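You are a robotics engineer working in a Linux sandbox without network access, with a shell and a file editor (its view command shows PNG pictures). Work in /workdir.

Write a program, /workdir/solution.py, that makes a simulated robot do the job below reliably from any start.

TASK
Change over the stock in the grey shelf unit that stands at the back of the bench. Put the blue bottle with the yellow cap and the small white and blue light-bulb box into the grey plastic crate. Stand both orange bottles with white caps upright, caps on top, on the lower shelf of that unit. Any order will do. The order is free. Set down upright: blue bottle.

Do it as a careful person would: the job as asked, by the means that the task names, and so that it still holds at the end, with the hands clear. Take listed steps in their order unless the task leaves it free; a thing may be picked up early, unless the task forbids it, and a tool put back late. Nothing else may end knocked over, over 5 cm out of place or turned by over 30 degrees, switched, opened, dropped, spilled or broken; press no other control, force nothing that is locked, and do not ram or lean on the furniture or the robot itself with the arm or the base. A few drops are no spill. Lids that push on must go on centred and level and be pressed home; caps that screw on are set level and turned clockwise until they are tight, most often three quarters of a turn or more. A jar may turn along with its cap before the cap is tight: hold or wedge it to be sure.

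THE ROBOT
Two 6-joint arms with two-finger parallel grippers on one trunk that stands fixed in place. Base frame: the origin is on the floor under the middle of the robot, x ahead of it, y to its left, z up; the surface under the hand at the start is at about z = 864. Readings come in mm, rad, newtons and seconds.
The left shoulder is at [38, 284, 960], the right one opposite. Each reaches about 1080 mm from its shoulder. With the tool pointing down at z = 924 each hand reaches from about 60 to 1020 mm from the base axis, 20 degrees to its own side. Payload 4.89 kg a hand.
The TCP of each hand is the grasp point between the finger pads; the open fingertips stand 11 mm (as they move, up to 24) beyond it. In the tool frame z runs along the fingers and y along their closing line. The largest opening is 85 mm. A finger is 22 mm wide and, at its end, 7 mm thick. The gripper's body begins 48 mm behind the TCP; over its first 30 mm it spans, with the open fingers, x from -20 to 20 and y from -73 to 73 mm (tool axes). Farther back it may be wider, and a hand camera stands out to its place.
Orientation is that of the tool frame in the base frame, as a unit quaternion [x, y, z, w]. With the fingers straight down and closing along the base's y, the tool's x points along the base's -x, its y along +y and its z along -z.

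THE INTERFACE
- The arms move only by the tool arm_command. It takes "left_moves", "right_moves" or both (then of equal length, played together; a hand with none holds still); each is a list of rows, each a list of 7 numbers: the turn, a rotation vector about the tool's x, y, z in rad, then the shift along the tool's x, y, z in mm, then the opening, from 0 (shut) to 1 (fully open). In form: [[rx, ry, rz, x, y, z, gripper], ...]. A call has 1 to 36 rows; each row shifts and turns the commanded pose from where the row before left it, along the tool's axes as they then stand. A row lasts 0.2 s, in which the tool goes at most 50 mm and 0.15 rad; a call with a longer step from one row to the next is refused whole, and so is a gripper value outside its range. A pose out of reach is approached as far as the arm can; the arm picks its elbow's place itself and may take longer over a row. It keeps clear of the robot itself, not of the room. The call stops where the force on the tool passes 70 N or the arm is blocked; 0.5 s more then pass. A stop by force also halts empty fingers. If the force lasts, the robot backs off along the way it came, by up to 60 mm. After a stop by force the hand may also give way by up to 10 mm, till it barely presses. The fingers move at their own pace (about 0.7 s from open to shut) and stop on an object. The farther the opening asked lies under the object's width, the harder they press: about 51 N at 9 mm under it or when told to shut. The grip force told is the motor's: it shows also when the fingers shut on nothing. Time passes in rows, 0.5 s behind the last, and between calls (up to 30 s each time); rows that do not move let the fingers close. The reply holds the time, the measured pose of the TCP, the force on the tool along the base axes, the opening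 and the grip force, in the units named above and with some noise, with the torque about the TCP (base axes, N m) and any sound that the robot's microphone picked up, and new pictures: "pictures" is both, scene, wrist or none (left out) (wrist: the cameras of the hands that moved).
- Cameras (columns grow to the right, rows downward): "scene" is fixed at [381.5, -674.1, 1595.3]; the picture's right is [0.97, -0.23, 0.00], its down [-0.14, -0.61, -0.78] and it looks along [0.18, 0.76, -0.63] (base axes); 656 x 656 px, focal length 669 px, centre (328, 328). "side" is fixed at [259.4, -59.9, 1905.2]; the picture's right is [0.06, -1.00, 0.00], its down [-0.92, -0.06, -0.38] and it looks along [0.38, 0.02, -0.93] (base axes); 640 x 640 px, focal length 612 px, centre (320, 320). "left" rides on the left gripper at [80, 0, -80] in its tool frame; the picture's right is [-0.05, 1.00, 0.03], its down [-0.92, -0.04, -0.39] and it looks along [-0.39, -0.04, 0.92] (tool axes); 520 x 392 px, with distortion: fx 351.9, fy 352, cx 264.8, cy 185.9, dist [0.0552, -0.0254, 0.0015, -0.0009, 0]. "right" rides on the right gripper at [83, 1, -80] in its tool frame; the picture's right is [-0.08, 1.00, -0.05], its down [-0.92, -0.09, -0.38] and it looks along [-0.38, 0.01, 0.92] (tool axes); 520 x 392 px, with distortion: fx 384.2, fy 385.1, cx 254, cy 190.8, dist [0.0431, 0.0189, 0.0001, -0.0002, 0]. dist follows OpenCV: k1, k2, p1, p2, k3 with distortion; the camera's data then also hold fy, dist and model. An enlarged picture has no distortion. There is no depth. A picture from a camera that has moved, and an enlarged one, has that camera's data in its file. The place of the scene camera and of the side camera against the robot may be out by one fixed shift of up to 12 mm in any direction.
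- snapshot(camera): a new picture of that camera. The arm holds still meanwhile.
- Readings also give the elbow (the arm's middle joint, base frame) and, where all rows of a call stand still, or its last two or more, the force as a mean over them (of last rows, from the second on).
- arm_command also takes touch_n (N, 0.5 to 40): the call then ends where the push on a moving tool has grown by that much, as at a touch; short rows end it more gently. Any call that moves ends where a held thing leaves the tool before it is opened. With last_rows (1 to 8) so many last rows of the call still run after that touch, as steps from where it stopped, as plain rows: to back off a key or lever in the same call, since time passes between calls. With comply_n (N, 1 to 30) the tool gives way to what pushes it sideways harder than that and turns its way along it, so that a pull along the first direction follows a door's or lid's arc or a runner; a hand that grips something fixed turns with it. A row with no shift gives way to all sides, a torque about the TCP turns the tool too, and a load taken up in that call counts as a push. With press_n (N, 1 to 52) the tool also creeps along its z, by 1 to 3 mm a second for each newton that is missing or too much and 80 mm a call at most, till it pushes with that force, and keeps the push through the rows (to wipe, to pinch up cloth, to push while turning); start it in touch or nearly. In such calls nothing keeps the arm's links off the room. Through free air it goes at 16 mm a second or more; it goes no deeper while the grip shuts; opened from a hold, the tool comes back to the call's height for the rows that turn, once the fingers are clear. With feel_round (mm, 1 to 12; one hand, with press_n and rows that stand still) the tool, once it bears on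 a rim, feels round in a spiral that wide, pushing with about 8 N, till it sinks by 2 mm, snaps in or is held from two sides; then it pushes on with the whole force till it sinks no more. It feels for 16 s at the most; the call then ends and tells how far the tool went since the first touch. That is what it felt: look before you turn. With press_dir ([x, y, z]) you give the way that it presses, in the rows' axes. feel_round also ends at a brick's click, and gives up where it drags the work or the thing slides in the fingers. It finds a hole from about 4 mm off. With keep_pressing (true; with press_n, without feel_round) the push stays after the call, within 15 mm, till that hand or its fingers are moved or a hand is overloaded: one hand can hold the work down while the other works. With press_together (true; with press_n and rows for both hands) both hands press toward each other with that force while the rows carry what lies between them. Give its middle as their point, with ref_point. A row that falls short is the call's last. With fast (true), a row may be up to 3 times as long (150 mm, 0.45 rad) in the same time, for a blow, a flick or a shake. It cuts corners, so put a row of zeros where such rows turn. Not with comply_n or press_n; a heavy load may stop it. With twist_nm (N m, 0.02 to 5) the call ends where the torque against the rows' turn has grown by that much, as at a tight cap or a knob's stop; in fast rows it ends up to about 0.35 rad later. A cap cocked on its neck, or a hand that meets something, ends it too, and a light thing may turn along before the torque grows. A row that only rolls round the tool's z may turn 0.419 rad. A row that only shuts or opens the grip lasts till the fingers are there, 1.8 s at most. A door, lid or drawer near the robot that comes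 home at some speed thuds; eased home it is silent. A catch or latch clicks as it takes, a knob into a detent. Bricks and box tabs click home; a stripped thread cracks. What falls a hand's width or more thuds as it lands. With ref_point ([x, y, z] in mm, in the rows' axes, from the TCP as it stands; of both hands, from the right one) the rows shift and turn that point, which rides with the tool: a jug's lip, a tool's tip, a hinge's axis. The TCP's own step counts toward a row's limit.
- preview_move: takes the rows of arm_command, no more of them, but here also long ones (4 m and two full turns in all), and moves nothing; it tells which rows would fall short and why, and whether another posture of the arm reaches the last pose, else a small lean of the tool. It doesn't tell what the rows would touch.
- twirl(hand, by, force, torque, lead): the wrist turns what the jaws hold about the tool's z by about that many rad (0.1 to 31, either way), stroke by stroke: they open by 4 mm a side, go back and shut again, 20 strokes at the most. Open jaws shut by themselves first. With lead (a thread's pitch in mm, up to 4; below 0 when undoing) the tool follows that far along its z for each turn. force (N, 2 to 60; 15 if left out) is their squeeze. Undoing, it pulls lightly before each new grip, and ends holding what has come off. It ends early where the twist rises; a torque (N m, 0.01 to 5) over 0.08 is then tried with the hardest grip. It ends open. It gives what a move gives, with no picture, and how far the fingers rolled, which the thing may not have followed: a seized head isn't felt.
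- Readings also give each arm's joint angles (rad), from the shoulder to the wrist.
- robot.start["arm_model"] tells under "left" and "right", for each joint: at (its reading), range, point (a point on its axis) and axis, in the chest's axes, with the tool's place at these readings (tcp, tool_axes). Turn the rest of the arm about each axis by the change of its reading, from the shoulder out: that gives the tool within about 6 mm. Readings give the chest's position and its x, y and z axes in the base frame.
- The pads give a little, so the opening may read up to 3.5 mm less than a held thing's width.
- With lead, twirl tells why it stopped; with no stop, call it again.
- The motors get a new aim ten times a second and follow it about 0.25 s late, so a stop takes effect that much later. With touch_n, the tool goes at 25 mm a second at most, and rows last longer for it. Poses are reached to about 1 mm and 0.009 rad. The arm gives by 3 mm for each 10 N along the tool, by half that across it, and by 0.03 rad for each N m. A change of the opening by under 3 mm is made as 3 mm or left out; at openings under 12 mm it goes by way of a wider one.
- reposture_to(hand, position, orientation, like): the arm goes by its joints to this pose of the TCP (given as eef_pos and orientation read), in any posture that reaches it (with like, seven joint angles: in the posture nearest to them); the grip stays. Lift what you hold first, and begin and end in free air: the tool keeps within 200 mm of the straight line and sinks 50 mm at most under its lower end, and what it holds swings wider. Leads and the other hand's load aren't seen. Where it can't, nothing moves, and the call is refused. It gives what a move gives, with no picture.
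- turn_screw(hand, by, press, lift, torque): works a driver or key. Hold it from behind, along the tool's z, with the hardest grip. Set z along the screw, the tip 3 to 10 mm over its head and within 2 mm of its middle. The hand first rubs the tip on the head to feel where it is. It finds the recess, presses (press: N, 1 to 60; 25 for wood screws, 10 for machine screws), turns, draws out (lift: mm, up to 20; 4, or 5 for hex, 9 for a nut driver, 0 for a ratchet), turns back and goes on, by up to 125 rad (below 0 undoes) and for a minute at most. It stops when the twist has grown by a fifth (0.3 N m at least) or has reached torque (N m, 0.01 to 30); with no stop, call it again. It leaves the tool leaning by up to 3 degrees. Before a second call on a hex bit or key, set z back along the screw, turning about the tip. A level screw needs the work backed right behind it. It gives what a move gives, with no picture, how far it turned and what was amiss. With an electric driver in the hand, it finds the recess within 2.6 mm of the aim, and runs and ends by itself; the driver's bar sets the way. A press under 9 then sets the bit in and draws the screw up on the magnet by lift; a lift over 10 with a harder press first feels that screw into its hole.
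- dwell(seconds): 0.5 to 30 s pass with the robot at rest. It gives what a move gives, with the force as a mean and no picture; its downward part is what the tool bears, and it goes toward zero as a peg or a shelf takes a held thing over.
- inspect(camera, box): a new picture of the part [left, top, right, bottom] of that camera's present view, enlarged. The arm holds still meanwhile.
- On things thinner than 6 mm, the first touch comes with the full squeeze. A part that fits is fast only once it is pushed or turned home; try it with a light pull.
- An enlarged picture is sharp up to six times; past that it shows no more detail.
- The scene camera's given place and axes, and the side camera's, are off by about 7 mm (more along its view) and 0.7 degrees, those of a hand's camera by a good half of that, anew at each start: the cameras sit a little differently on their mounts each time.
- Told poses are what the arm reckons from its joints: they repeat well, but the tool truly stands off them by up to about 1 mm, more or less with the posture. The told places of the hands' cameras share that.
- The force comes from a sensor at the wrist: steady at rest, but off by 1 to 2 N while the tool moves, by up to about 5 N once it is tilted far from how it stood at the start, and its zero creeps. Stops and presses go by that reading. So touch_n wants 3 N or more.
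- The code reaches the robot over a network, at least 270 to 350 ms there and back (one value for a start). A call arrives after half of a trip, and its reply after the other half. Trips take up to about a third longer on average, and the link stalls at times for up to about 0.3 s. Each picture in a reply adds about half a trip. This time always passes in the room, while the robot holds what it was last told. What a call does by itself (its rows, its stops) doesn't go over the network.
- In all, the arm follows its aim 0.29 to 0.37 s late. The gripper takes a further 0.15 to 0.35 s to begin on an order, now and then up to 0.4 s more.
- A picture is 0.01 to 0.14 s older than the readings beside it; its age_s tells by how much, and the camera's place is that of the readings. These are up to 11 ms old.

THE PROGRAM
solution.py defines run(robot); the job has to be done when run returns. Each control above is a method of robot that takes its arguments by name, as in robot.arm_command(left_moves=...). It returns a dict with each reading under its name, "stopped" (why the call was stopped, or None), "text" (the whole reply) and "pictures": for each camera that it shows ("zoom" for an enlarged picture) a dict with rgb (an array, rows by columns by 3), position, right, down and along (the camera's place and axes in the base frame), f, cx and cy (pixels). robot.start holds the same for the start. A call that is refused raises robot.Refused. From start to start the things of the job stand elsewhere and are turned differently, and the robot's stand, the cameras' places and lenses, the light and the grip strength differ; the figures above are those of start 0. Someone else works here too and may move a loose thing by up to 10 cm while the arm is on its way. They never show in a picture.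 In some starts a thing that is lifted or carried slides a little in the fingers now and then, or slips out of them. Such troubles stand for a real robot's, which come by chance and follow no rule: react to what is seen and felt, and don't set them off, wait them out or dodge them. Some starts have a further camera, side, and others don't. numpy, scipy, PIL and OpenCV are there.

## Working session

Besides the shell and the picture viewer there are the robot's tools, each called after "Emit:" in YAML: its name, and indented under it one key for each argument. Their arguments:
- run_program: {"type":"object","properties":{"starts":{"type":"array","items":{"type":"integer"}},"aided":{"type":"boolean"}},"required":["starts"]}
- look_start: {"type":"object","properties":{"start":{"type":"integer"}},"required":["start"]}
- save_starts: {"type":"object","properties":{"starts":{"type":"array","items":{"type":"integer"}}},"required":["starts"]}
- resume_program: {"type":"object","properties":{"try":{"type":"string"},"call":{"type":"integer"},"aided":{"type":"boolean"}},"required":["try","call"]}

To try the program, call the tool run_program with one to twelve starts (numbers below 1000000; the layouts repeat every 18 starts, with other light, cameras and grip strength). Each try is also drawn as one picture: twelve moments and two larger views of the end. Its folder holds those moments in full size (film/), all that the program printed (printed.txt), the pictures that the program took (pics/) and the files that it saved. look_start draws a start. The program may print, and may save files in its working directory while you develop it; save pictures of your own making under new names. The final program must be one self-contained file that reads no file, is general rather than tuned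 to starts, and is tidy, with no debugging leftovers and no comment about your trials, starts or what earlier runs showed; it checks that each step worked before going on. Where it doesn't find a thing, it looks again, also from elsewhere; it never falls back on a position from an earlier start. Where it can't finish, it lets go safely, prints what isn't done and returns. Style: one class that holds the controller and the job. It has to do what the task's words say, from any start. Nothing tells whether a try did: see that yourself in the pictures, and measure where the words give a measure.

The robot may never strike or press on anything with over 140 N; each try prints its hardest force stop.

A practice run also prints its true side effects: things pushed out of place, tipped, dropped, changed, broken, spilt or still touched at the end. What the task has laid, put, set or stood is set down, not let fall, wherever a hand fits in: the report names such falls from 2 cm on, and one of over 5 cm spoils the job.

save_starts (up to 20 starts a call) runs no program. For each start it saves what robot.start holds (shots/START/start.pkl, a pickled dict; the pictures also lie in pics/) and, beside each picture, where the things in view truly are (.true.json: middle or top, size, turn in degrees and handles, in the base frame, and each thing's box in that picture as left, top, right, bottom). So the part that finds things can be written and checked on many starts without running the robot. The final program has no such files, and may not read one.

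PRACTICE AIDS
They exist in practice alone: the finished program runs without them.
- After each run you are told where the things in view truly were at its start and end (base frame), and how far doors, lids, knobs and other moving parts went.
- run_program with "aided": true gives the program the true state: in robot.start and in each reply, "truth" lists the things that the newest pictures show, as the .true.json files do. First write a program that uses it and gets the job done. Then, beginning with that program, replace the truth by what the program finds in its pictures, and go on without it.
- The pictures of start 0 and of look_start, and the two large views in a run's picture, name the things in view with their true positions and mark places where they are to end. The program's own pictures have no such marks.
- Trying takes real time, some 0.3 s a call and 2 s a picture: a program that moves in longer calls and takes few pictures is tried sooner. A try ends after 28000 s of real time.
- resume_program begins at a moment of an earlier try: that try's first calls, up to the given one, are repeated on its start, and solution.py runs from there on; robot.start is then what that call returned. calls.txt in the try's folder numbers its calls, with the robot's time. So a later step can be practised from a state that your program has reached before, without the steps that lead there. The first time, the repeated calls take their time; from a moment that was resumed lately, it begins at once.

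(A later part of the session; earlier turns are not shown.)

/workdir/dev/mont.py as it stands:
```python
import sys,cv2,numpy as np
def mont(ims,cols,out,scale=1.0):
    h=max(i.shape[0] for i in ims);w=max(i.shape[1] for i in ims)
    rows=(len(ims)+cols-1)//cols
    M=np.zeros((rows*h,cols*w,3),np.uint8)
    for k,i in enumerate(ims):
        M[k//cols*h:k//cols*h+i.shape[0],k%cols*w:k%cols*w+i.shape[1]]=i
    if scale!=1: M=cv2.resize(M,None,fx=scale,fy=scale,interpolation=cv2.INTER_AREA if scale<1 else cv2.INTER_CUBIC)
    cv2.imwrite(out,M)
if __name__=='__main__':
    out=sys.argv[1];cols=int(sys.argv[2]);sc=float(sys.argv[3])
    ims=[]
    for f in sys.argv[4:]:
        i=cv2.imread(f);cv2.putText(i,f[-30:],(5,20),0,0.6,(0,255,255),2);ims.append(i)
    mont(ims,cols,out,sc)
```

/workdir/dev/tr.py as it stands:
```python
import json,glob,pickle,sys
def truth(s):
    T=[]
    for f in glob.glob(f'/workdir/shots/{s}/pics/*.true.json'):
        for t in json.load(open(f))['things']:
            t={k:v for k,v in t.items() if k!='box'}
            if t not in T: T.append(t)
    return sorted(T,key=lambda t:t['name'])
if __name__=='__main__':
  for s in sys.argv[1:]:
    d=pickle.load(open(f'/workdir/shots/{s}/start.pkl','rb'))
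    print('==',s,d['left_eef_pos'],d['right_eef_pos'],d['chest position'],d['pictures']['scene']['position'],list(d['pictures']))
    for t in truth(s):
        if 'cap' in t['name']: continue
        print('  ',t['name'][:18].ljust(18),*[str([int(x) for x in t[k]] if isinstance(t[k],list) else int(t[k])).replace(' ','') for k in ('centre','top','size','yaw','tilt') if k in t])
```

```bash
cd /workdir; python3 dev/tr.py 18 19 20 21 30 48 1002; for s in $(seq 18 35); do python3 dev/tr.py $s | head -1; done
```

```text
== 18 [510.3, 232.4, 1186.8] [525.7, -194.2, 1180.1] [0.1, -0.0, 960.0] [ 200.2 -572.2 2098.9] ['scene', 'right', 'left', 'side']
   bathroom cleaner b [502,36,899] [86,45,226] -74 90
   bathroom cleaner b [479,-321,977] [86,45,226] -89 0
   battery box        [362,-328,884] [95,52,40] -87 0
   boxed bulb         [843,-43,992] [60,60,115] -17 0
   clear key          [721,-387,966]
   grey tote          [487,86,919] [330,270,110] 16 0
   labeller roll lid  [806,-358,970]
   lower display shel [864,125,934] [580,150] -87
   price labeller     [771,-420,972] [240,215,215] -87 0
   print key          [718,-332,966]
   toilet gel bottle  [886,128,1028] [80,45,188] 151 0
   tote               [487,86,876] [292,232] 16
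== 19 [393.2, 265.7, 1276.5] [512.8, -281.9, 1229.6] [-0.0, 0.1, 960.0] [  670.6 -1041.9  1693.6] ['scene', 'right', 'left', 'side']
   bathroom cleaner b [498,232,889] [86,45,226] -137 90
   bathroom cleaner b [594,25,968] [86,45,226] 24 0
   battery box        [517,-225,875] [95,52,40] -86 0
   boxed bulb         [938,21,982] [60,60,115] 108 0
   clear key          [844,-386,956]
   grey tote          [536,255,910] [330,270,110] -49 0
   lower display shel [973,130,925] [580,150] -86
   print key          [840,-331,956]
   toilet gel bottle  [958,130,1019] [80,45,188] -18 0
   tote               [536,255,867] [292,232] -49
== 20 [525.6, 193.9, 1189.3] [440.2, -177.2, 1255.9] [-0.1, 0.1, 960.0] [ 350.4 -617.  1639.7] ['scene', 'right', 'left', 'side']
   bathroom cleaner b [635,-30,896] [86,45,226] -62 90
   bathroom cleaner b [337,-9,975] [86,45,226] 2 0
   battery box        [447,-269,882] [95,52,40] -92 0
   boxed bulb         [905,-59,989] [60,60,115] -125 0
   grey tote          [610,16,917] [330,270,110] 28 0
   lower display shel [939,34,932] [580,150] -92
   toilet gel bottle  [1004,225,1026] [80,45,188] 90 0
   tote               [610,16,874] [292,232] 28
== 21 [519.1, 210.3, 1191.3] [447.0, -160.9, 1223.3] [-0.0, 0.1, 960.1] [ 412.4 -657.6 1788.3] ['scene', 'right', 'left', 'side']
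   bathroom cleaner b [642,39,888] [86,45,226] -79 90
   bathroom cleaner b [405,-485,966] [86,45,226] 49 0
   boxed bulb         [967,-26,981] [60,60,115] -81 0
   grey tote          [631,90,908] [330,270,110] 11 0
   lower display shel [926,-39,924] [580,150] -93
   toilet gel bottle  [889,197,1017] [80,45,188] 131 0
   tote               [631,90,865] [292,232] 11
== 30 [382.4, 474.4, 1282.0] [382.9, 60.8, 1193.8] [0.0, 0.0, 960.1] [-448.3  827.  1603.9] ['scene', 'right', 'left', 'side']
   bathroom cleaner b [451,716,899] [86,45,226] -73 90
   bathroom cleaner b [603,402,977] [86,45,226] -40 0
   boxed bulb         [765,866,992] [60,60,115] 180 0
   lower display shel [643,992,934] [580,150] -43
   toilet gel bottle  [705,1017,1028] [80,45,188] -57 0
   tote               [436,766,876] [292,232] 17
== 48 [270.8, 389.7, 1228.6] [383.5, 59.8, 1157.5] [0.1, -0.3, 960.1] [-423.4  541.1 2165. ] ['scene', 'right', 'left', 'side']
   bathroom cleaner b [451,716,899] [86,45,226] -73 90
   bathroom cleaner b [603,402,977] [86,45,226] -40 0
   boxed bulb         [765,866,992] [60,60,115] 180 0
   lower display shel [643,992,934] [580,150] -43
   toilet gel bottle  [705,1017,1028] [80,45,188] -57 0
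   tote               [436,766,876] [292,232] 17
== 1002 [336.4, 513.7, 1287.0] [386.2, 36.1, 1247.7] [0.0, -0.1, 960.0] [-372.1  731.9 1768.4] ['scene', 'right', 'left', 'side']
   bathroom cleaner b [451,716,899] [86,45,226] -73 90
   bathroom cleaner b [603,402,977] [86,45,226] -40 0
   boxed bulb         [765,866,992] [60,60,115] 180 0
   lower display shel [643,992,934] [580,150] -43
   toilet gel bottle  [705,1017,1028] [80,45,188] -57 0
   tote               [436,766,876] [292,232] 17
== 18 [510.3, 232.4, 1186.8] [525.7, -194.2, 1180.1] [0.1, -0.0, 960.0] [ 200.2 -572.2 2098.9] ['scene', 'right', 'left', 'side']
== 19 [393.2, 265.7, 1276.5] [512.8, -281.9, 1229.6] [-0.0, 0.1, 960.0] [  670.6 -1041.9  1693.6] ['scene', 'right', 'left', 'side']
== 20 [525.6, 193.9, 1189.3] [440.2, -177.2, 1255.9] [-0.1, 0.1, 960.0] [ 350.4 -617.  1639.7] ['scene', 'right', 'left', 'side']
== 21 [519.1, 210.3, 1191.3] [447.0, -160.9, 1223.3] [-0.0, 0.1, 960.1] [ 412.4 -657.6 1788.3] ['scene', 'right', 'left', 'side']
== 22 [419.5, 370.9, 1284.9] [462.9, -103.3, 1214.2] [0.0, 0.3, 959.8] [ 385.  -899.1 1693.1] ['scene', 'right', 'left', 'side']
== 23 [348.4, 170.2, 1316.4] [512.6, -282.1, 1229.8] [0.1, 0.2, 959.9] [ 209.6 -785.3 2204.2] ['scene', 'right', 'left', 'side']
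== 24 [339.1, 188.3, 1310.0] [439.3, -178.4, 1264.1] [0.1, -0.0, 959.9] [ 400.7 -629.  1613.1] ['scene', 'right', 'left', 'side']
== 25 [492.4, 267.3, 1246.6] [447.8, -156.0, 1241.0] [-0.1, 0.1, 960.1] [ 395.6 -590.6 1564.7] ['scene', 'right', 'left', 'side']
== 26 [522.6, 203.5, 1198.4] [532.1, -290.0, 1200.4] [0.1, -0.0, 960.2] [ 416.1  694.4 1568.8] ['scene', 'right', 'left', 'side']
== 27 [453.5, 329.7, 1222.7] [523.9, -198.3, 1197.0] [-0.1, 0.1, 960.1] [ 487.5 1052.3 1901. ] ['scene', 'right', 'left', 'side']
== 28 [463.4, 315.5, 1263.6] [370.6, -114.7, 1312.1] [0.0, 0.1, 959.9] [ 400.6  947.8 1911.6] ['scene', 'right', 'left', 'side']
== 29 [517.6, 412.5, 1214.5] [382.6, -64.2, 1262.6] [0.0, 0.3, 960.2] [ 529.1 -547.3 1633.6] ['scene', 'right', 'left', 'side']
== 30 [382.4, 474.4, 1282.0] [382.9, 60.8, 1193.8] [0.0, 0.0, 960.1] [-448.3  827.  1603.9] ['scene', 'right', 'left', 'side']
== 31 [505.5, 241.7, 1207.3] [437.9, -182.0, 1249.3] [0.1, -0.1, 959.9] [ 563.  -705.8 1707.6] ['scene', 'right', 'left', 'side']
== 32 [464.5, 314.3, 1260.3] [526.4, -192.4, 1186.6] [-0.1, 0.0, 959.9] [ 273.1 1111.2 1850.9] ['scene', 'right', 'left', 'side']
== 33 [418.2, 224.5, 1274.1] [441.0, -174.4, 1226.0] [-0.1, 0.1, 960.0] [  78.3  891.1 1720.5] ['scene', 'right', 'left', 'side']
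== 34 [530.7, 387.4, 1197.1] [386.5, -31.4, 1227.6] [-0.0, -0.2, 960.2] [ 304.8 -866.5 1441. ] ['scene', 'right', 'left', 'side']
== 35 [519.9, 208.4, 1212.3] [491.1, -269.4, 1186.9] [0.1, -0.1, 960.0] [ 291.4  -44.3 1930.2] ['scene', 'right', 'left', 'side']
```

Emit:
look_start:
  start: 12

```text
t: 0.0
left_eef_pos: [134.1, 783.1, 1230.6]
left_orientation: [0.0, 1.0, 0.0, 0.0]
left_ft_force: [0.0, 0.0, 0.0]
left_moment: [0.0, 0.0, 0.0]
left_grip_width: 85.2
left_grip_force: 0.0
left_joint angles: [-1.74, -0.314, 0.0, 1.604, 1.29, 1.571, -1.74]
left_elbow: [88.9, 292.1, 1364.0]
right_eef_pos: [381.9, 68.5, 1229.5]
right_orientation: [0.0, 1.0, 0.0, 0.001]
right_ft_force: [0.0, 0.0, 0.0]
right_moment: [0.0, 0.0, 0.0]
right_grip_width: 85.2
right_grip_force: 0.1
right_joint angles: [0.757, 0.211, 0.0, 1.114, 1.326, 1.573, 0.757]
right_elbow: [120.3, -354.0, 1376.1]
chest position: [0.0, -0.0, 960.1]
chest axes: [[1.0, 0.0, 0.0], [0.0, 1.0, 0.0], [0.0, 0.0, 1.0]]
pictures: runs/003_start12/pics/000_scene.png, runs/003_start12/pics/000_right.png, runs/003_start12/pics/000_left.png, runs/003_start12/pics/000_side.png
```

```bash
cd /workdir; python3 dev/mont.py pics/m1.png 3 0.9 shots/{12,30,48,1002}/pics/000_scene.png shots/{30,48}/pics/000_side.png shots/{5,23}/pics/000_scene.png shots/16/pics/000_side.png; python3 dev/mont.py pics/m2.png 4 0.8 shots/{1,2,3,4,5,6,7,12}/pics/000_{left,right}.png
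python3 - <<'E'
import pickle,numpy as np
from scipy.spatial.transform import Rotation as R
for s in list(range(36)):
    d=pickle.load(open(f'/workdir/shots/{s}/start.pkl','rb'))
    o=[]
    for h in ('left','right'):
        p=d['pictures'][h];Rm=R.from_quat(d[h+'_orientation']).as_matrix()
        o+=[(Rm.T@(p['position']-d[h+'_eef_pos'])).round(0),(Rm.T@p['along']).round(2),p['f'],p['rgb'].shape[:2],p.get('model')]
    print(s,*o,d['pictures']['scene']['f'],d['pictures']['scene']['rgb'].shape,d['pictures']['scene'].get('model'),d['pictures']['side'].get('model'))
E
```

```text
0 [ 79.   1. -81.] [-0.39 -0.05  0.92] 351.9 (392, 520) radial [ 83.   0. -81.] [-0.38  0.01  0.92] 384.2 (392, 520) radial 668.8 (656, 656, 3) None None
1 [ 84.   4. -81.] [-0.46  0.02  0.89] 302.0 (392, 520) radial [ 81.   2. -78.] [-0.5  -0.04  0.86] 372.9 (392, 520) radial 660.5 (656, 656, 3) None None
2 [ 82.  -5. -79.] [-0.38  0.01  0.93] 369.4 (392, 520) radial [ 85.  -6. -80.] [-0.46  0.06  0.89] 336.8 (392, 520) radial 899.2 (656, 656, 3) None None
3 [ 81.   6. -80.] [-0.49  0.04  0.87] 325.3 (392, 520) radial [ 76.  -2. -81.] [-0.43  0.06  0.9 ] 321.7 (392, 520) radial 603.6 (656, 656, 3) None None
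4 [ 83.  -5. -79.] [-0.36 -0.01  0.93] 316.2 (392, 520) radial [ 81.  -4. -79.] [-0.42 -0.02  0.91] 312.8 (392, 520) radial 654.3 (656, 656, 3) None None
5 [ 79.   7. -83.] [-0.37 -0.02  0.93] 301.6 (392, 520) radial [ 78.  -3. -78.] [-0.4   0.05  0.91] 343.7 (392, 520) radial 901.2 (656, 656, 3) None None
6 [ 79.   4. -84.] [-0.35 -0.05  0.93] 309.1 (392, 520) radial [ 86.  -5. -84.] [-0.41  0.04  0.91] 308.9 (392, 520) radial 808.7 (656, 656, 3) None None
7 [ 74.  -0. -79.] [-0.38  0.02  0.93] 369.2 (392, 520) radial [ 80.   1. -81.] [-0.38 -0.01  0.92] 390.0 (392, 520) radial 755.9 (656, 656, 3) None None
8 [ 77.  -5. -79.] [-0.48  0.04  0.88] 317.4 (392, 520) radial [ 80.  -6. -83.] [-0.43  0.03  0.9 ] 328.3 (392, 520) radial 630.3 (656, 656, 3) None None
9 [ 81.  -5. -80.] [-0.38 -0.07  0.92] 349.1 (392, 520) radial [ 81.  -4. -80.] [-0.5  -0.04  0.87] 372.4 (392, 520) radial 591.9 (656, 656, 3) None None
10 [ 80.  -6. -79.] [-0.41  0.06  0.91] 356.9 (392, 520) radial [ 76.  -3. -82.] [-0.39  0.07  0.92] 339.9 (392, 520) radial 901.2 (656, 656, 3) None None
11 [ 78.  -4. -80.] [-0.36 -0.06  0.93] 299.7 (392, 520) radial [ 77.  -2. -79.] [-0.41 -0.01  0.91] 348.2 (392, 520) radial 676.9 (656, 656, 3) None None
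12 [ 78.  -5. -84.] [-0.44 -0.04  0.9 ] 314.6 (392, 520) radial [ 80.  -4. -80.] [-0.45  0.06  0.89] 340.3 (392, 520) radial 901.2 (656, 656, 3) None None
13 [ 76.   2. -81.] [-0.35  0.03  0.94] 348.8 (392, 520) radial [ 85.  -1. -84.] [-0.42  0.03  0.91] 336.2 (392, 520) radial 682.4 (656, 656, 3) None None
14 [ 78.  -2. -84.] [-0.46 -0.02  0.89] 338.0 (392, 520) radial [ 79.   2. -83.] [-0.5  -0.06  0.86] 317.4 (392, 520) radial 582.6 (656, 656, 3) None None
15 [ 73.   2. -78.] [-0.48  0.    0.88] 315.1 (392, 520) radial [ 76.  -5. -80.] [-0.41  0.05  0.91] 299.5 (392, 520) radial 627.2 (656, 656, 3) None None
16 [ 79.   1. -80.] [-0.45  0.06  0.89] 346.0 (392, 520) radial [ 86.  -2. -85.] [-0.35  0.02  0.94] 332.1 (392, 520) radial 692.5 (656, 656, 3) None None
17 [ 76.  -4. -81.] [-0.36  0.01  0.93] 351.6 (392, 520) radial [ 80.  -2. -82.] [-0.5  -0.05  0.86] 387.3 (392, 520) radial 606.3 (656, 656, 3) None None
18 [ 80.   6. -83.] [-0.35  0.04  0.94] 381.3 (392, 520) radial [ 86.  -3. -85.] [-0.47  0.02  0.88] 334.2 (392, 520) radial 901.2 (656, 656, 3) None None
19 [ 74.   6. -81.] [-0.41  0.04  0.91] 327.7 (392, 520) radial [ 83.  -4. -82.] [-0.41 -0.02  0.91] 351.0 (392, 520) radial 840.4 (656, 656, 3) None None
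20 [ 78.   2. -84.] [-0.5   0.02  0.86] 311.9 (392, 520) radial [ 79.   4. -83.] [-0.45  0.05  0.89] 379.0 (392, 520) radial 732.6 (656, 656, 3) None None
21 [ 81.  -1. -83.] [-0.41 -0.02  0.91] 312.8 (392, 520) radial [ 77.  -6. -79.] [-0.47  0.03  0.88] 334.9 (392, 520) radial 598.9 (656, 656, 3) None None
22 [ 75.  -4. -81.] [-0.43 -0.04  0.9 ] 328.2 (392, 520) radial [ 84.  -2. -78.] [-0.44  0.04  0.89] 371.3 (392, 520) radial 901.2 (656, 656, 3) None None
23 [ 78.  -2. -81.] [-0.35  0.    0.93] 322.1 (392, 520) radial [ 80.   0. -81.] [-0.41 -0.05  0.91] 318.0 (392, 520) radial 718.1 (656, 656, 3) None None
24 [ 75.   2. -79.] [-0.42  0.07  0.9 ] 361.8 (392, 520) radial [ 79.  -3. -79.] [-0.41  0.02  0.91] 307.0 (392, 520) radial 819.9 (656, 656, 3) None None
25 [ 84.   3. -84.] [-0.38  0.    0.93] 318.4 (392, 520) radial [ 79.   2. -79.] [-0.49 -0.05  0.87] 327.4 (392, 520) radial 682.9 (656, 656, 3) None None
26 [ 76.   0. -78.] [-0.44  0.05  0.89] 372.4 (392, 520) radial [ 78.  -6. -84.] [-0.5   0.01  0.86] 325.3 (392, 520) radial 671.8 (656, 656, 3) None None
27 [ 80.  -4. -80.] [-0.38  0.07  0.92] 364.5 (392, 520) radial [ 86.   4. -83.] [-0.48 -0.    0.88] 334.7 (392, 520) radial 901.2 (656, 656, 3) None None
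28 [ 81.  -0. -83.] [-0.4   0.06  0.91] 329.4 (392, 520) radial [ 78.  -4. -83.] [-0.48  0.03  0.88] 330.2 (392, 520) radial 901.2 (656, 656, 3) None None
29 [ 74.   2. -80.] [-0.41 -0.    0.91] 326.6 (392, 520) radial [ 80.  -6. -81.] [-0.5  -0.03  0.87] 379.7 (392, 520) radial 660.9 (656, 656, 3) None None
30 [ 73.   0. -78.] [-0.48  0.    0.88] 302.7 (392, 520) radial [ 78.  -7. -83.] [-0.44 -0.03  0.9 ] 367.1 (392, 520) radial 784.7 (656, 656, 3) None None
31 [ 77.  -1. -81.] [-0.36  0.07  0.93] 304.5 (392, 520) radial [ 84.  -1. -82.] [-0.46  0.01  0.89] 346.4 (392, 520) radial 696.3 (656, 656, 3) None None
32 [ 78.  -1. -81.] [-0.39  0.    0.92] 365.4 (392, 520) radial [ 86.   2. -83.] [-0.47 -0.04  0.88] 321.1 (392, 520) radial 840.9 (656, 656, 3) None None
33 [ 74.  -1. -78.] [-0.4   0.07  0.91] 380.8 (392, 520) radial [ 79.   2. -79.] [-0.46 -0.01  0.89] 372.8 (392, 520) radial 886.0 (656, 656, 3) None None
34 [ 76.  -4. -82.] [-0.45 -0.    0.89] 317.1 (392, 520) radial [ 82.   5. -78.] [-0.45  0.06  0.89] 314.2 (392, 520) radial 711.5 (656, 656, 3) None None
35 [ 79.  -4. -81.] [-0.46 -0.05  0.89] 314.6 (392, 520) radial [ 84.   4. -84.] [-0.44 -0.07  0.9 ] 300.7 (392, 520) radial 595.3 (656, 656, 3) None None
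```

View /workdir/pics/m1.png

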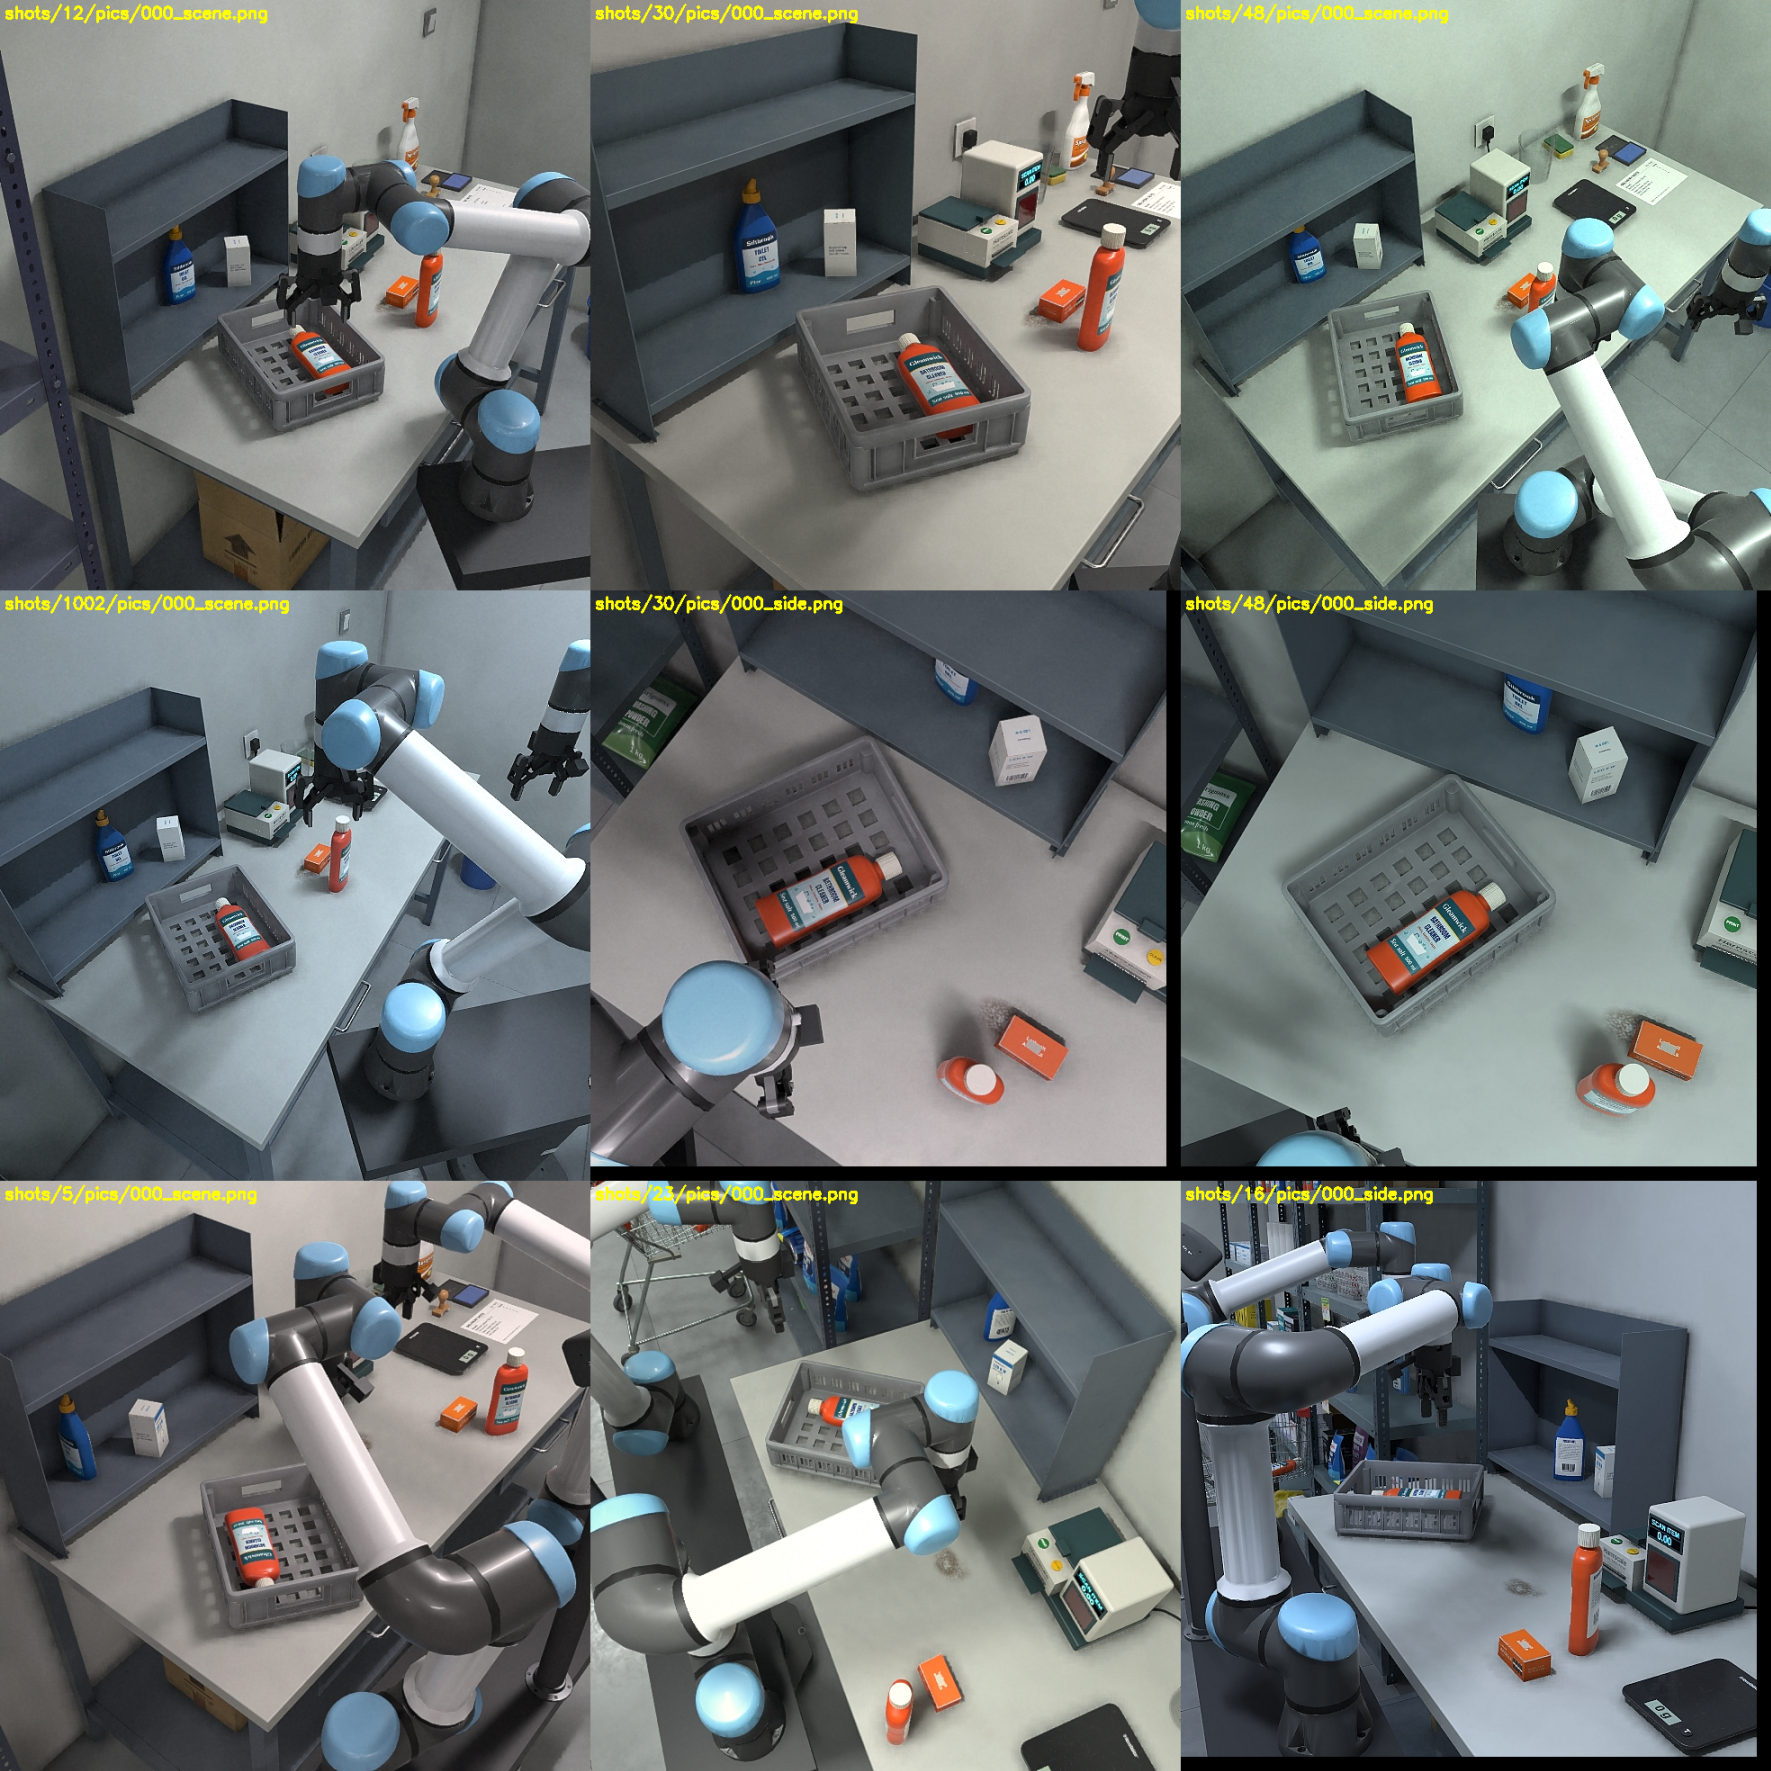

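View /workdir/pics/m2.png

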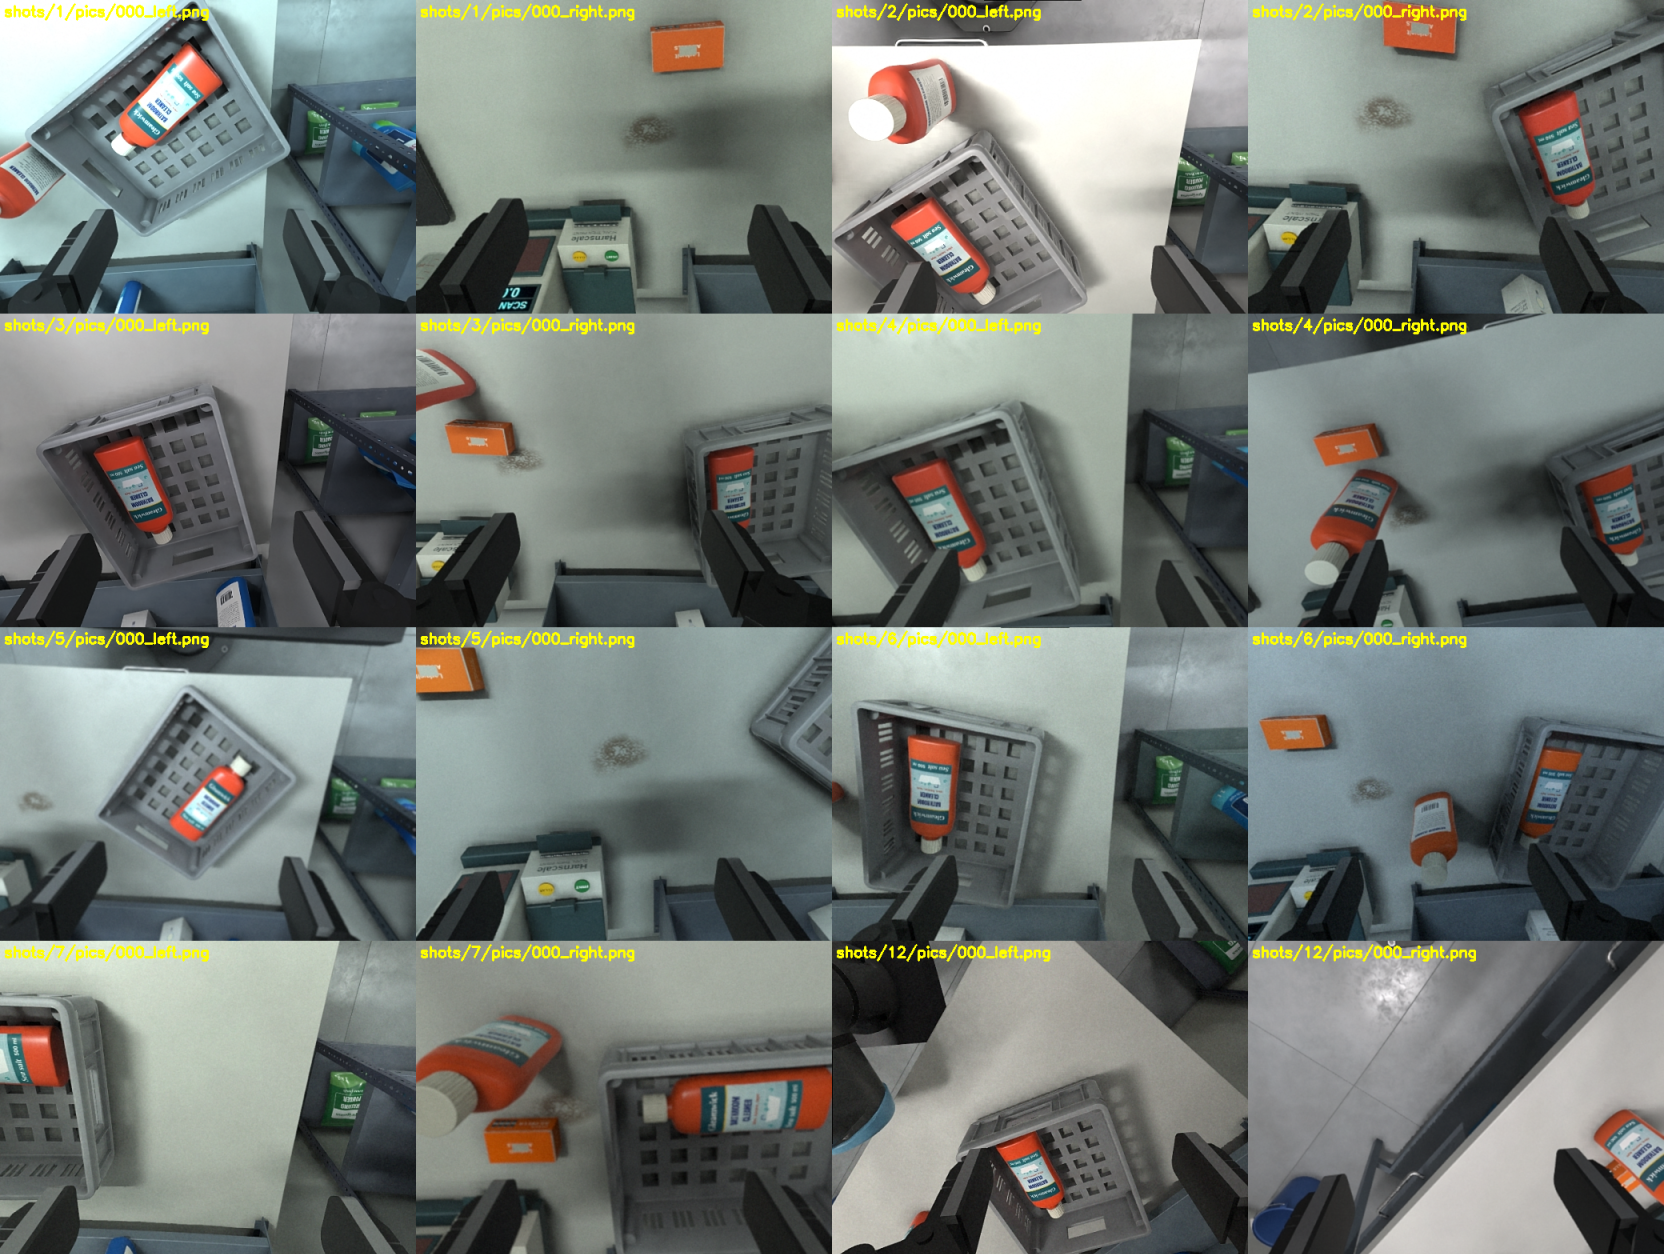

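```bash
cd /workdir; python3 - <<'E'
import cv2,sys
sys.path.insert(0,'dev')
from mont import mont
ims=[]
for f in ['shots/2/pics/000_scene.png','shots/3/pics/000_scene.png','shots/15/pics/000_side.png','shots/14/pics/000_scene.png']:
    i=cv2.imread(f); i=(255*(i/255.)**0.6).astype('uint8'); i=cv2.resize(i,None,fx=1.5,fy=1.5,interpolation=cv2.INTER_CUBIC); ims.append(i)
mont(ims,2,'pics/m1.png')
E
```

```text
(no output)
```

View /workdir/pics/m1.png

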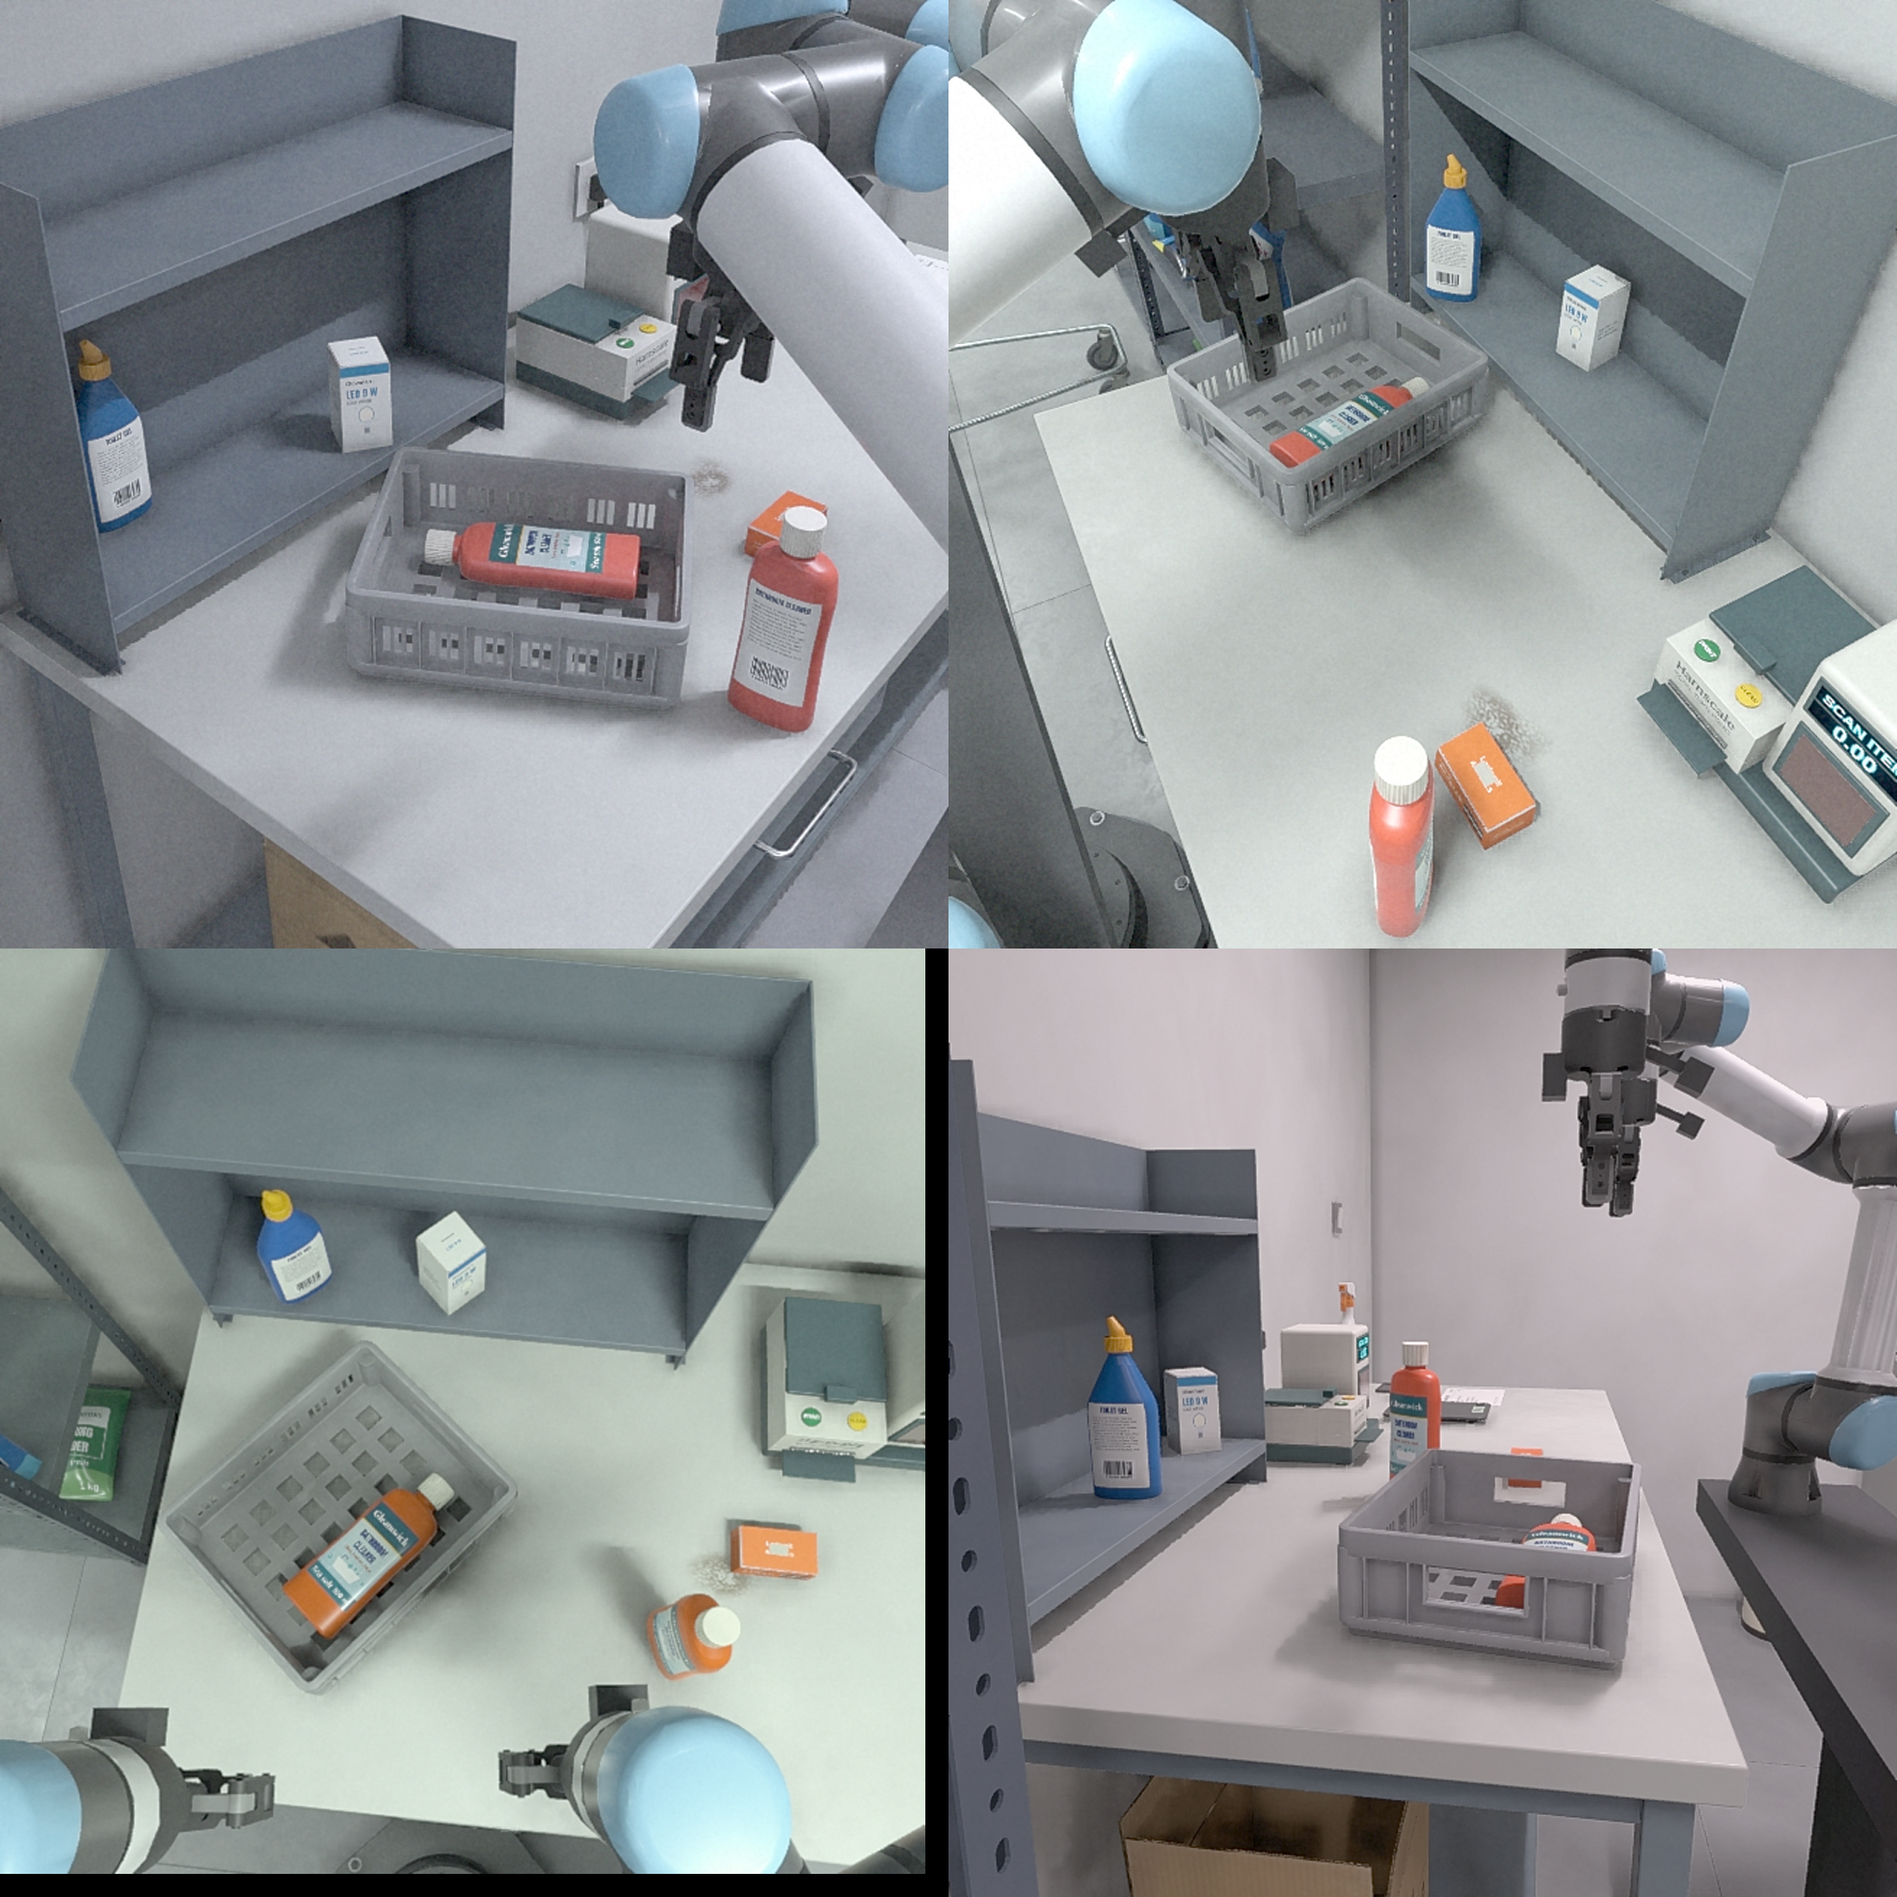

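```bash
cd /workdir; cat > dev/tri.py <<'E'
import pickle,numpy as np,sys
sys.path.insert(0,'/workdir/dev')
from tr import truth
def ray(s,c,u,v):
    p=pickle.load(open(f'/workdir/shots/{s}/start.pkl','rb'))['pictures'][c]
    t=[t for t in truth(s) if 'shelf' in t['name']][0]
    a=np.radians(t['yaw']+90);R=np.array([[np.cos(a),-np.sin(a),0],[np.sin(a),np.cos(a),0],[0,0,1]])
    d=p['along']+(u-p['cx'])/p['f']*p['right']+(v-p['cy'])/p['f']*p['down']
    return R.T@(p['position']-t['top']),R.T@d/np.linalg.norm(d)
def tri(obs):
    A=0;b=0;rs=[ray(s,'side' if s==15 else 'scene',u/1.4726,v/1.4726) for s,(u,v) in obs.items()]
    for o,d in rs:
        P=np.eye(3)-np.outer(d,d);A=A+P;b=b+P@o
    x=np.linalg.solve(A,b)
    return x.round(0),[round(float(np.linalg.norm(np.cross(x-o,d)))) for o,d in rs]
for n,o in dict(RFT={2:(525,43),15:(832,199),14:(313,205),3:(852,172)},RBT={2:(409,15),15:(826,33),14:(202,205)},RFB={2:(513,437),3:(732,590),15:(690,425),14:(322,543)},
 UT={2:(520,132),15:(787,265),14:(314,277),3:(818,290)},UT2={2:(520,132),14:(314,277)},UB={2:(520,150),14:(314,290)},LT={2:(513,388),15:(698,398),14:(321,501)},LFT={2:(38,203),15:(73,135),14:(23,113)},LFB={2:(122,686),15:(222,382),14:(86,748)}).items(): print(n,tri(o))
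for s in range(18):
    T=truth(s)+[t for t in truth(s+18) if t['name'] in('price labeller','battery box')]
    t=[t for t in T if 'shelf' in t['name']][0]
    a=np.radians(t['yaw']+90);R=np.array([[np.cos(a),-np.sin(a),0],[np.sin(a),np.cos(a),0],[0,0,1]])
    o=[f"robot{(R.T@(-np.array(t['top'])))[:2].round().astype(int)}"]
    for k in T:
        if 'centre' in k and 'cap' not in k['name'] and 'key' not in k['name'] and k.get('tilt')==0:
            o.append(f"{k['name'][:5]}{(R.T@(np.array(k['centre'])-t['top']))[:2].round().astype(int)}")
    print(s,*dict.fromkeys(o))
E
python3 dev/tri.py
```

```text
Traceback (most recent call last):
  File "/workdir/dev/tri.py", line 17, in <module>
    UT={2:(520,132),15:(787,265),14:(314,277),3:(818,290)},UT2={2:(520,132),14:(314,277)},UB={2:(520,150),14:(314,290)},LT={2:(513,388),15:(698,398),14:(321,501)},LFT={2:(38,203),15:(73,135),14:(23,113)},LFB={2:(122,686),15:(222,382),14:(86,748)}).items(): print(n,tri(o))
                                                                                                                                                                                                                                                                         ~~~^^^
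  File "/workdir/dev/tri.py", line 11, in tri
    A=0;b=0;rs=[ray(s,'side' if s==15 else 'scene',u/1.4726,v/1.4726) for s,(u,v) in obs.items()]
                ~~~^^^^^^^^^^^^^^^^^^^^^^^^^^^^^^^^^^^^^^^^^^^^^^^^^^
  File "/workdir/dev/tri.py", line 6, in ray
    t=[t for t in truth(s) if 'shelf' in t['name']][0]
      ~~~~~~~~~~~~~~~~~~~~~~~~~~~~~~~~~~~~~~~~~~~~~^^^
IndexError: list index out of range
```

```bash
cd /workdir; sed -i "s/t=\[t for t in truth(s) if 'shelf'/t=[t for t in truth(s)+truth(s+18) if 'shelf'/; s/in('price labeller','battery box')/in('price labeller','battery box','lower display shelf')/" dev/tri.py; python3 dev/tri.py; cat shots/*/pics/*.true.json | grep -o '"name": "[^"]*"' | sort | uniq -c
```

```text
RFT (array([ -86., -307.,  430.]), [15, 8, 11, 10])
RBT (array([  72., -297.,  438.]), [13, 11, 4])
RFB (array([ -78., -309.,  -66.]), [17, 6, 10, 8])
UT (array([ -84., -306.,  330.]), [17, 9, 10, 12])
UT2 (array([ -96., -272.,  343.]), [7, 7])
UB (array([ -97., -270.,  324.]), [6, 6])
LT (array([ -82., -296.,   11.]), [13, 5, 9])
LFT (array([-85., 313., 433.]), [11, 15, 5])
LFB (array([-81., 317., -60.]), [16, 13, 4])
0 robot[-869  -80] bathr[-408 -425] batte[-525 -426] boxed[ -30 -167] grey [-379  -19] toile[22  2] price[-121 -539]
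1 robot[-980  -62] bathr[-385  -78] batte[-480 -322] boxed[ -43 -106] grey [-420  142] toile[-15   1]
2 robot[-937  -67] bathr[-600  -64] batte[-481 -320] boxed[-31 -94] grey [-328  -29] toile[ 58 193]
3 robot[-927  -10] bathr[-497 -473] boxed[40 15] grey [-301  113] toile[-49 234]
4 robot[-927 -144] bathr[-436 -419] batte[-524 -433] boxed[  -1 -112] grey [-303   79] toile[ -4 241]
5 robot[-911  -90] bathr[-588 -643] batte[-485 -609] boxed[-20  -3] grey [-430   35] price[-122 -539] toile[ 44 151]
6 robot[-908  -50] bathr[-304 -248] boxed[ 7 -6] grey [-297   38] toile[ 49 140]
7 robot[-929 -195] bathr[-454 -411] batte[-305 -432] boxed[ 37 -48] grey [-316 -142] toile[-48  60]
8 robot[-1028   -12] bathr[-487 -212] boxed[ -20 -267] grey [-413  162] toile[ 31 -19] batte[-382 -431]
9 robot[-977 -128] bathr[-373 -342] boxed[  13 -154] grey [-395    5] toile[ -8 -21] batte[-480 -479]
10 robot[-977 -137] bathr[-341 -326] batte[-578 -430] boxed[-7 22] toile[  5 128]
11 robot[-985  -92] bathr[-476 -383] boxed[-20 -99] grey [-317   62] toile[  6 199]
12 robot[-1164  -206] bathr[-459 -373] boxed[  -9 -175] grey [-306   -3] toile[ 60 -28]
13 robot[-971  -61] bathr[-344 -480] boxed[ -4 -82] grey [-427  -51] toile[-46  79]
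14 robot[-967 -123] bathr[-322 -267] batte[-483 -391] boxed[   1 -232] grey [-469   45] toile[-12  -1]
15 robot[-948  -72] bathr[-439 -307] boxed[-20  -2] toile[-34 189] batte[-320 -430]
16 robot[-862 -180] bathr[-351 -618] boxed[  38 -137] grey [-409   67] toile[4 1]
17 robot[-946  -47] bathr[-482 -323] batte[-529 -434] boxed[-42 -49] grey [-440  -35] toile[-18 127]
    304 "name": "bathroom cleaner bottle"
    256 "name": "bathroom cleaner cap"
     80 "name": "battery box"
    152 "name": "boxed bulb"
     40 "name": "clear key"
    124 "name": "grey tote"
     16 "name": "labeller roll lid"
    148 "name": "lower display shelf"
     12 "name": "price labeller"
     52 "name": "print key"
    152 "name": "toilet gel bottle"
     40 "name": "toilet gel cap"
    152 "name": "tote"
```

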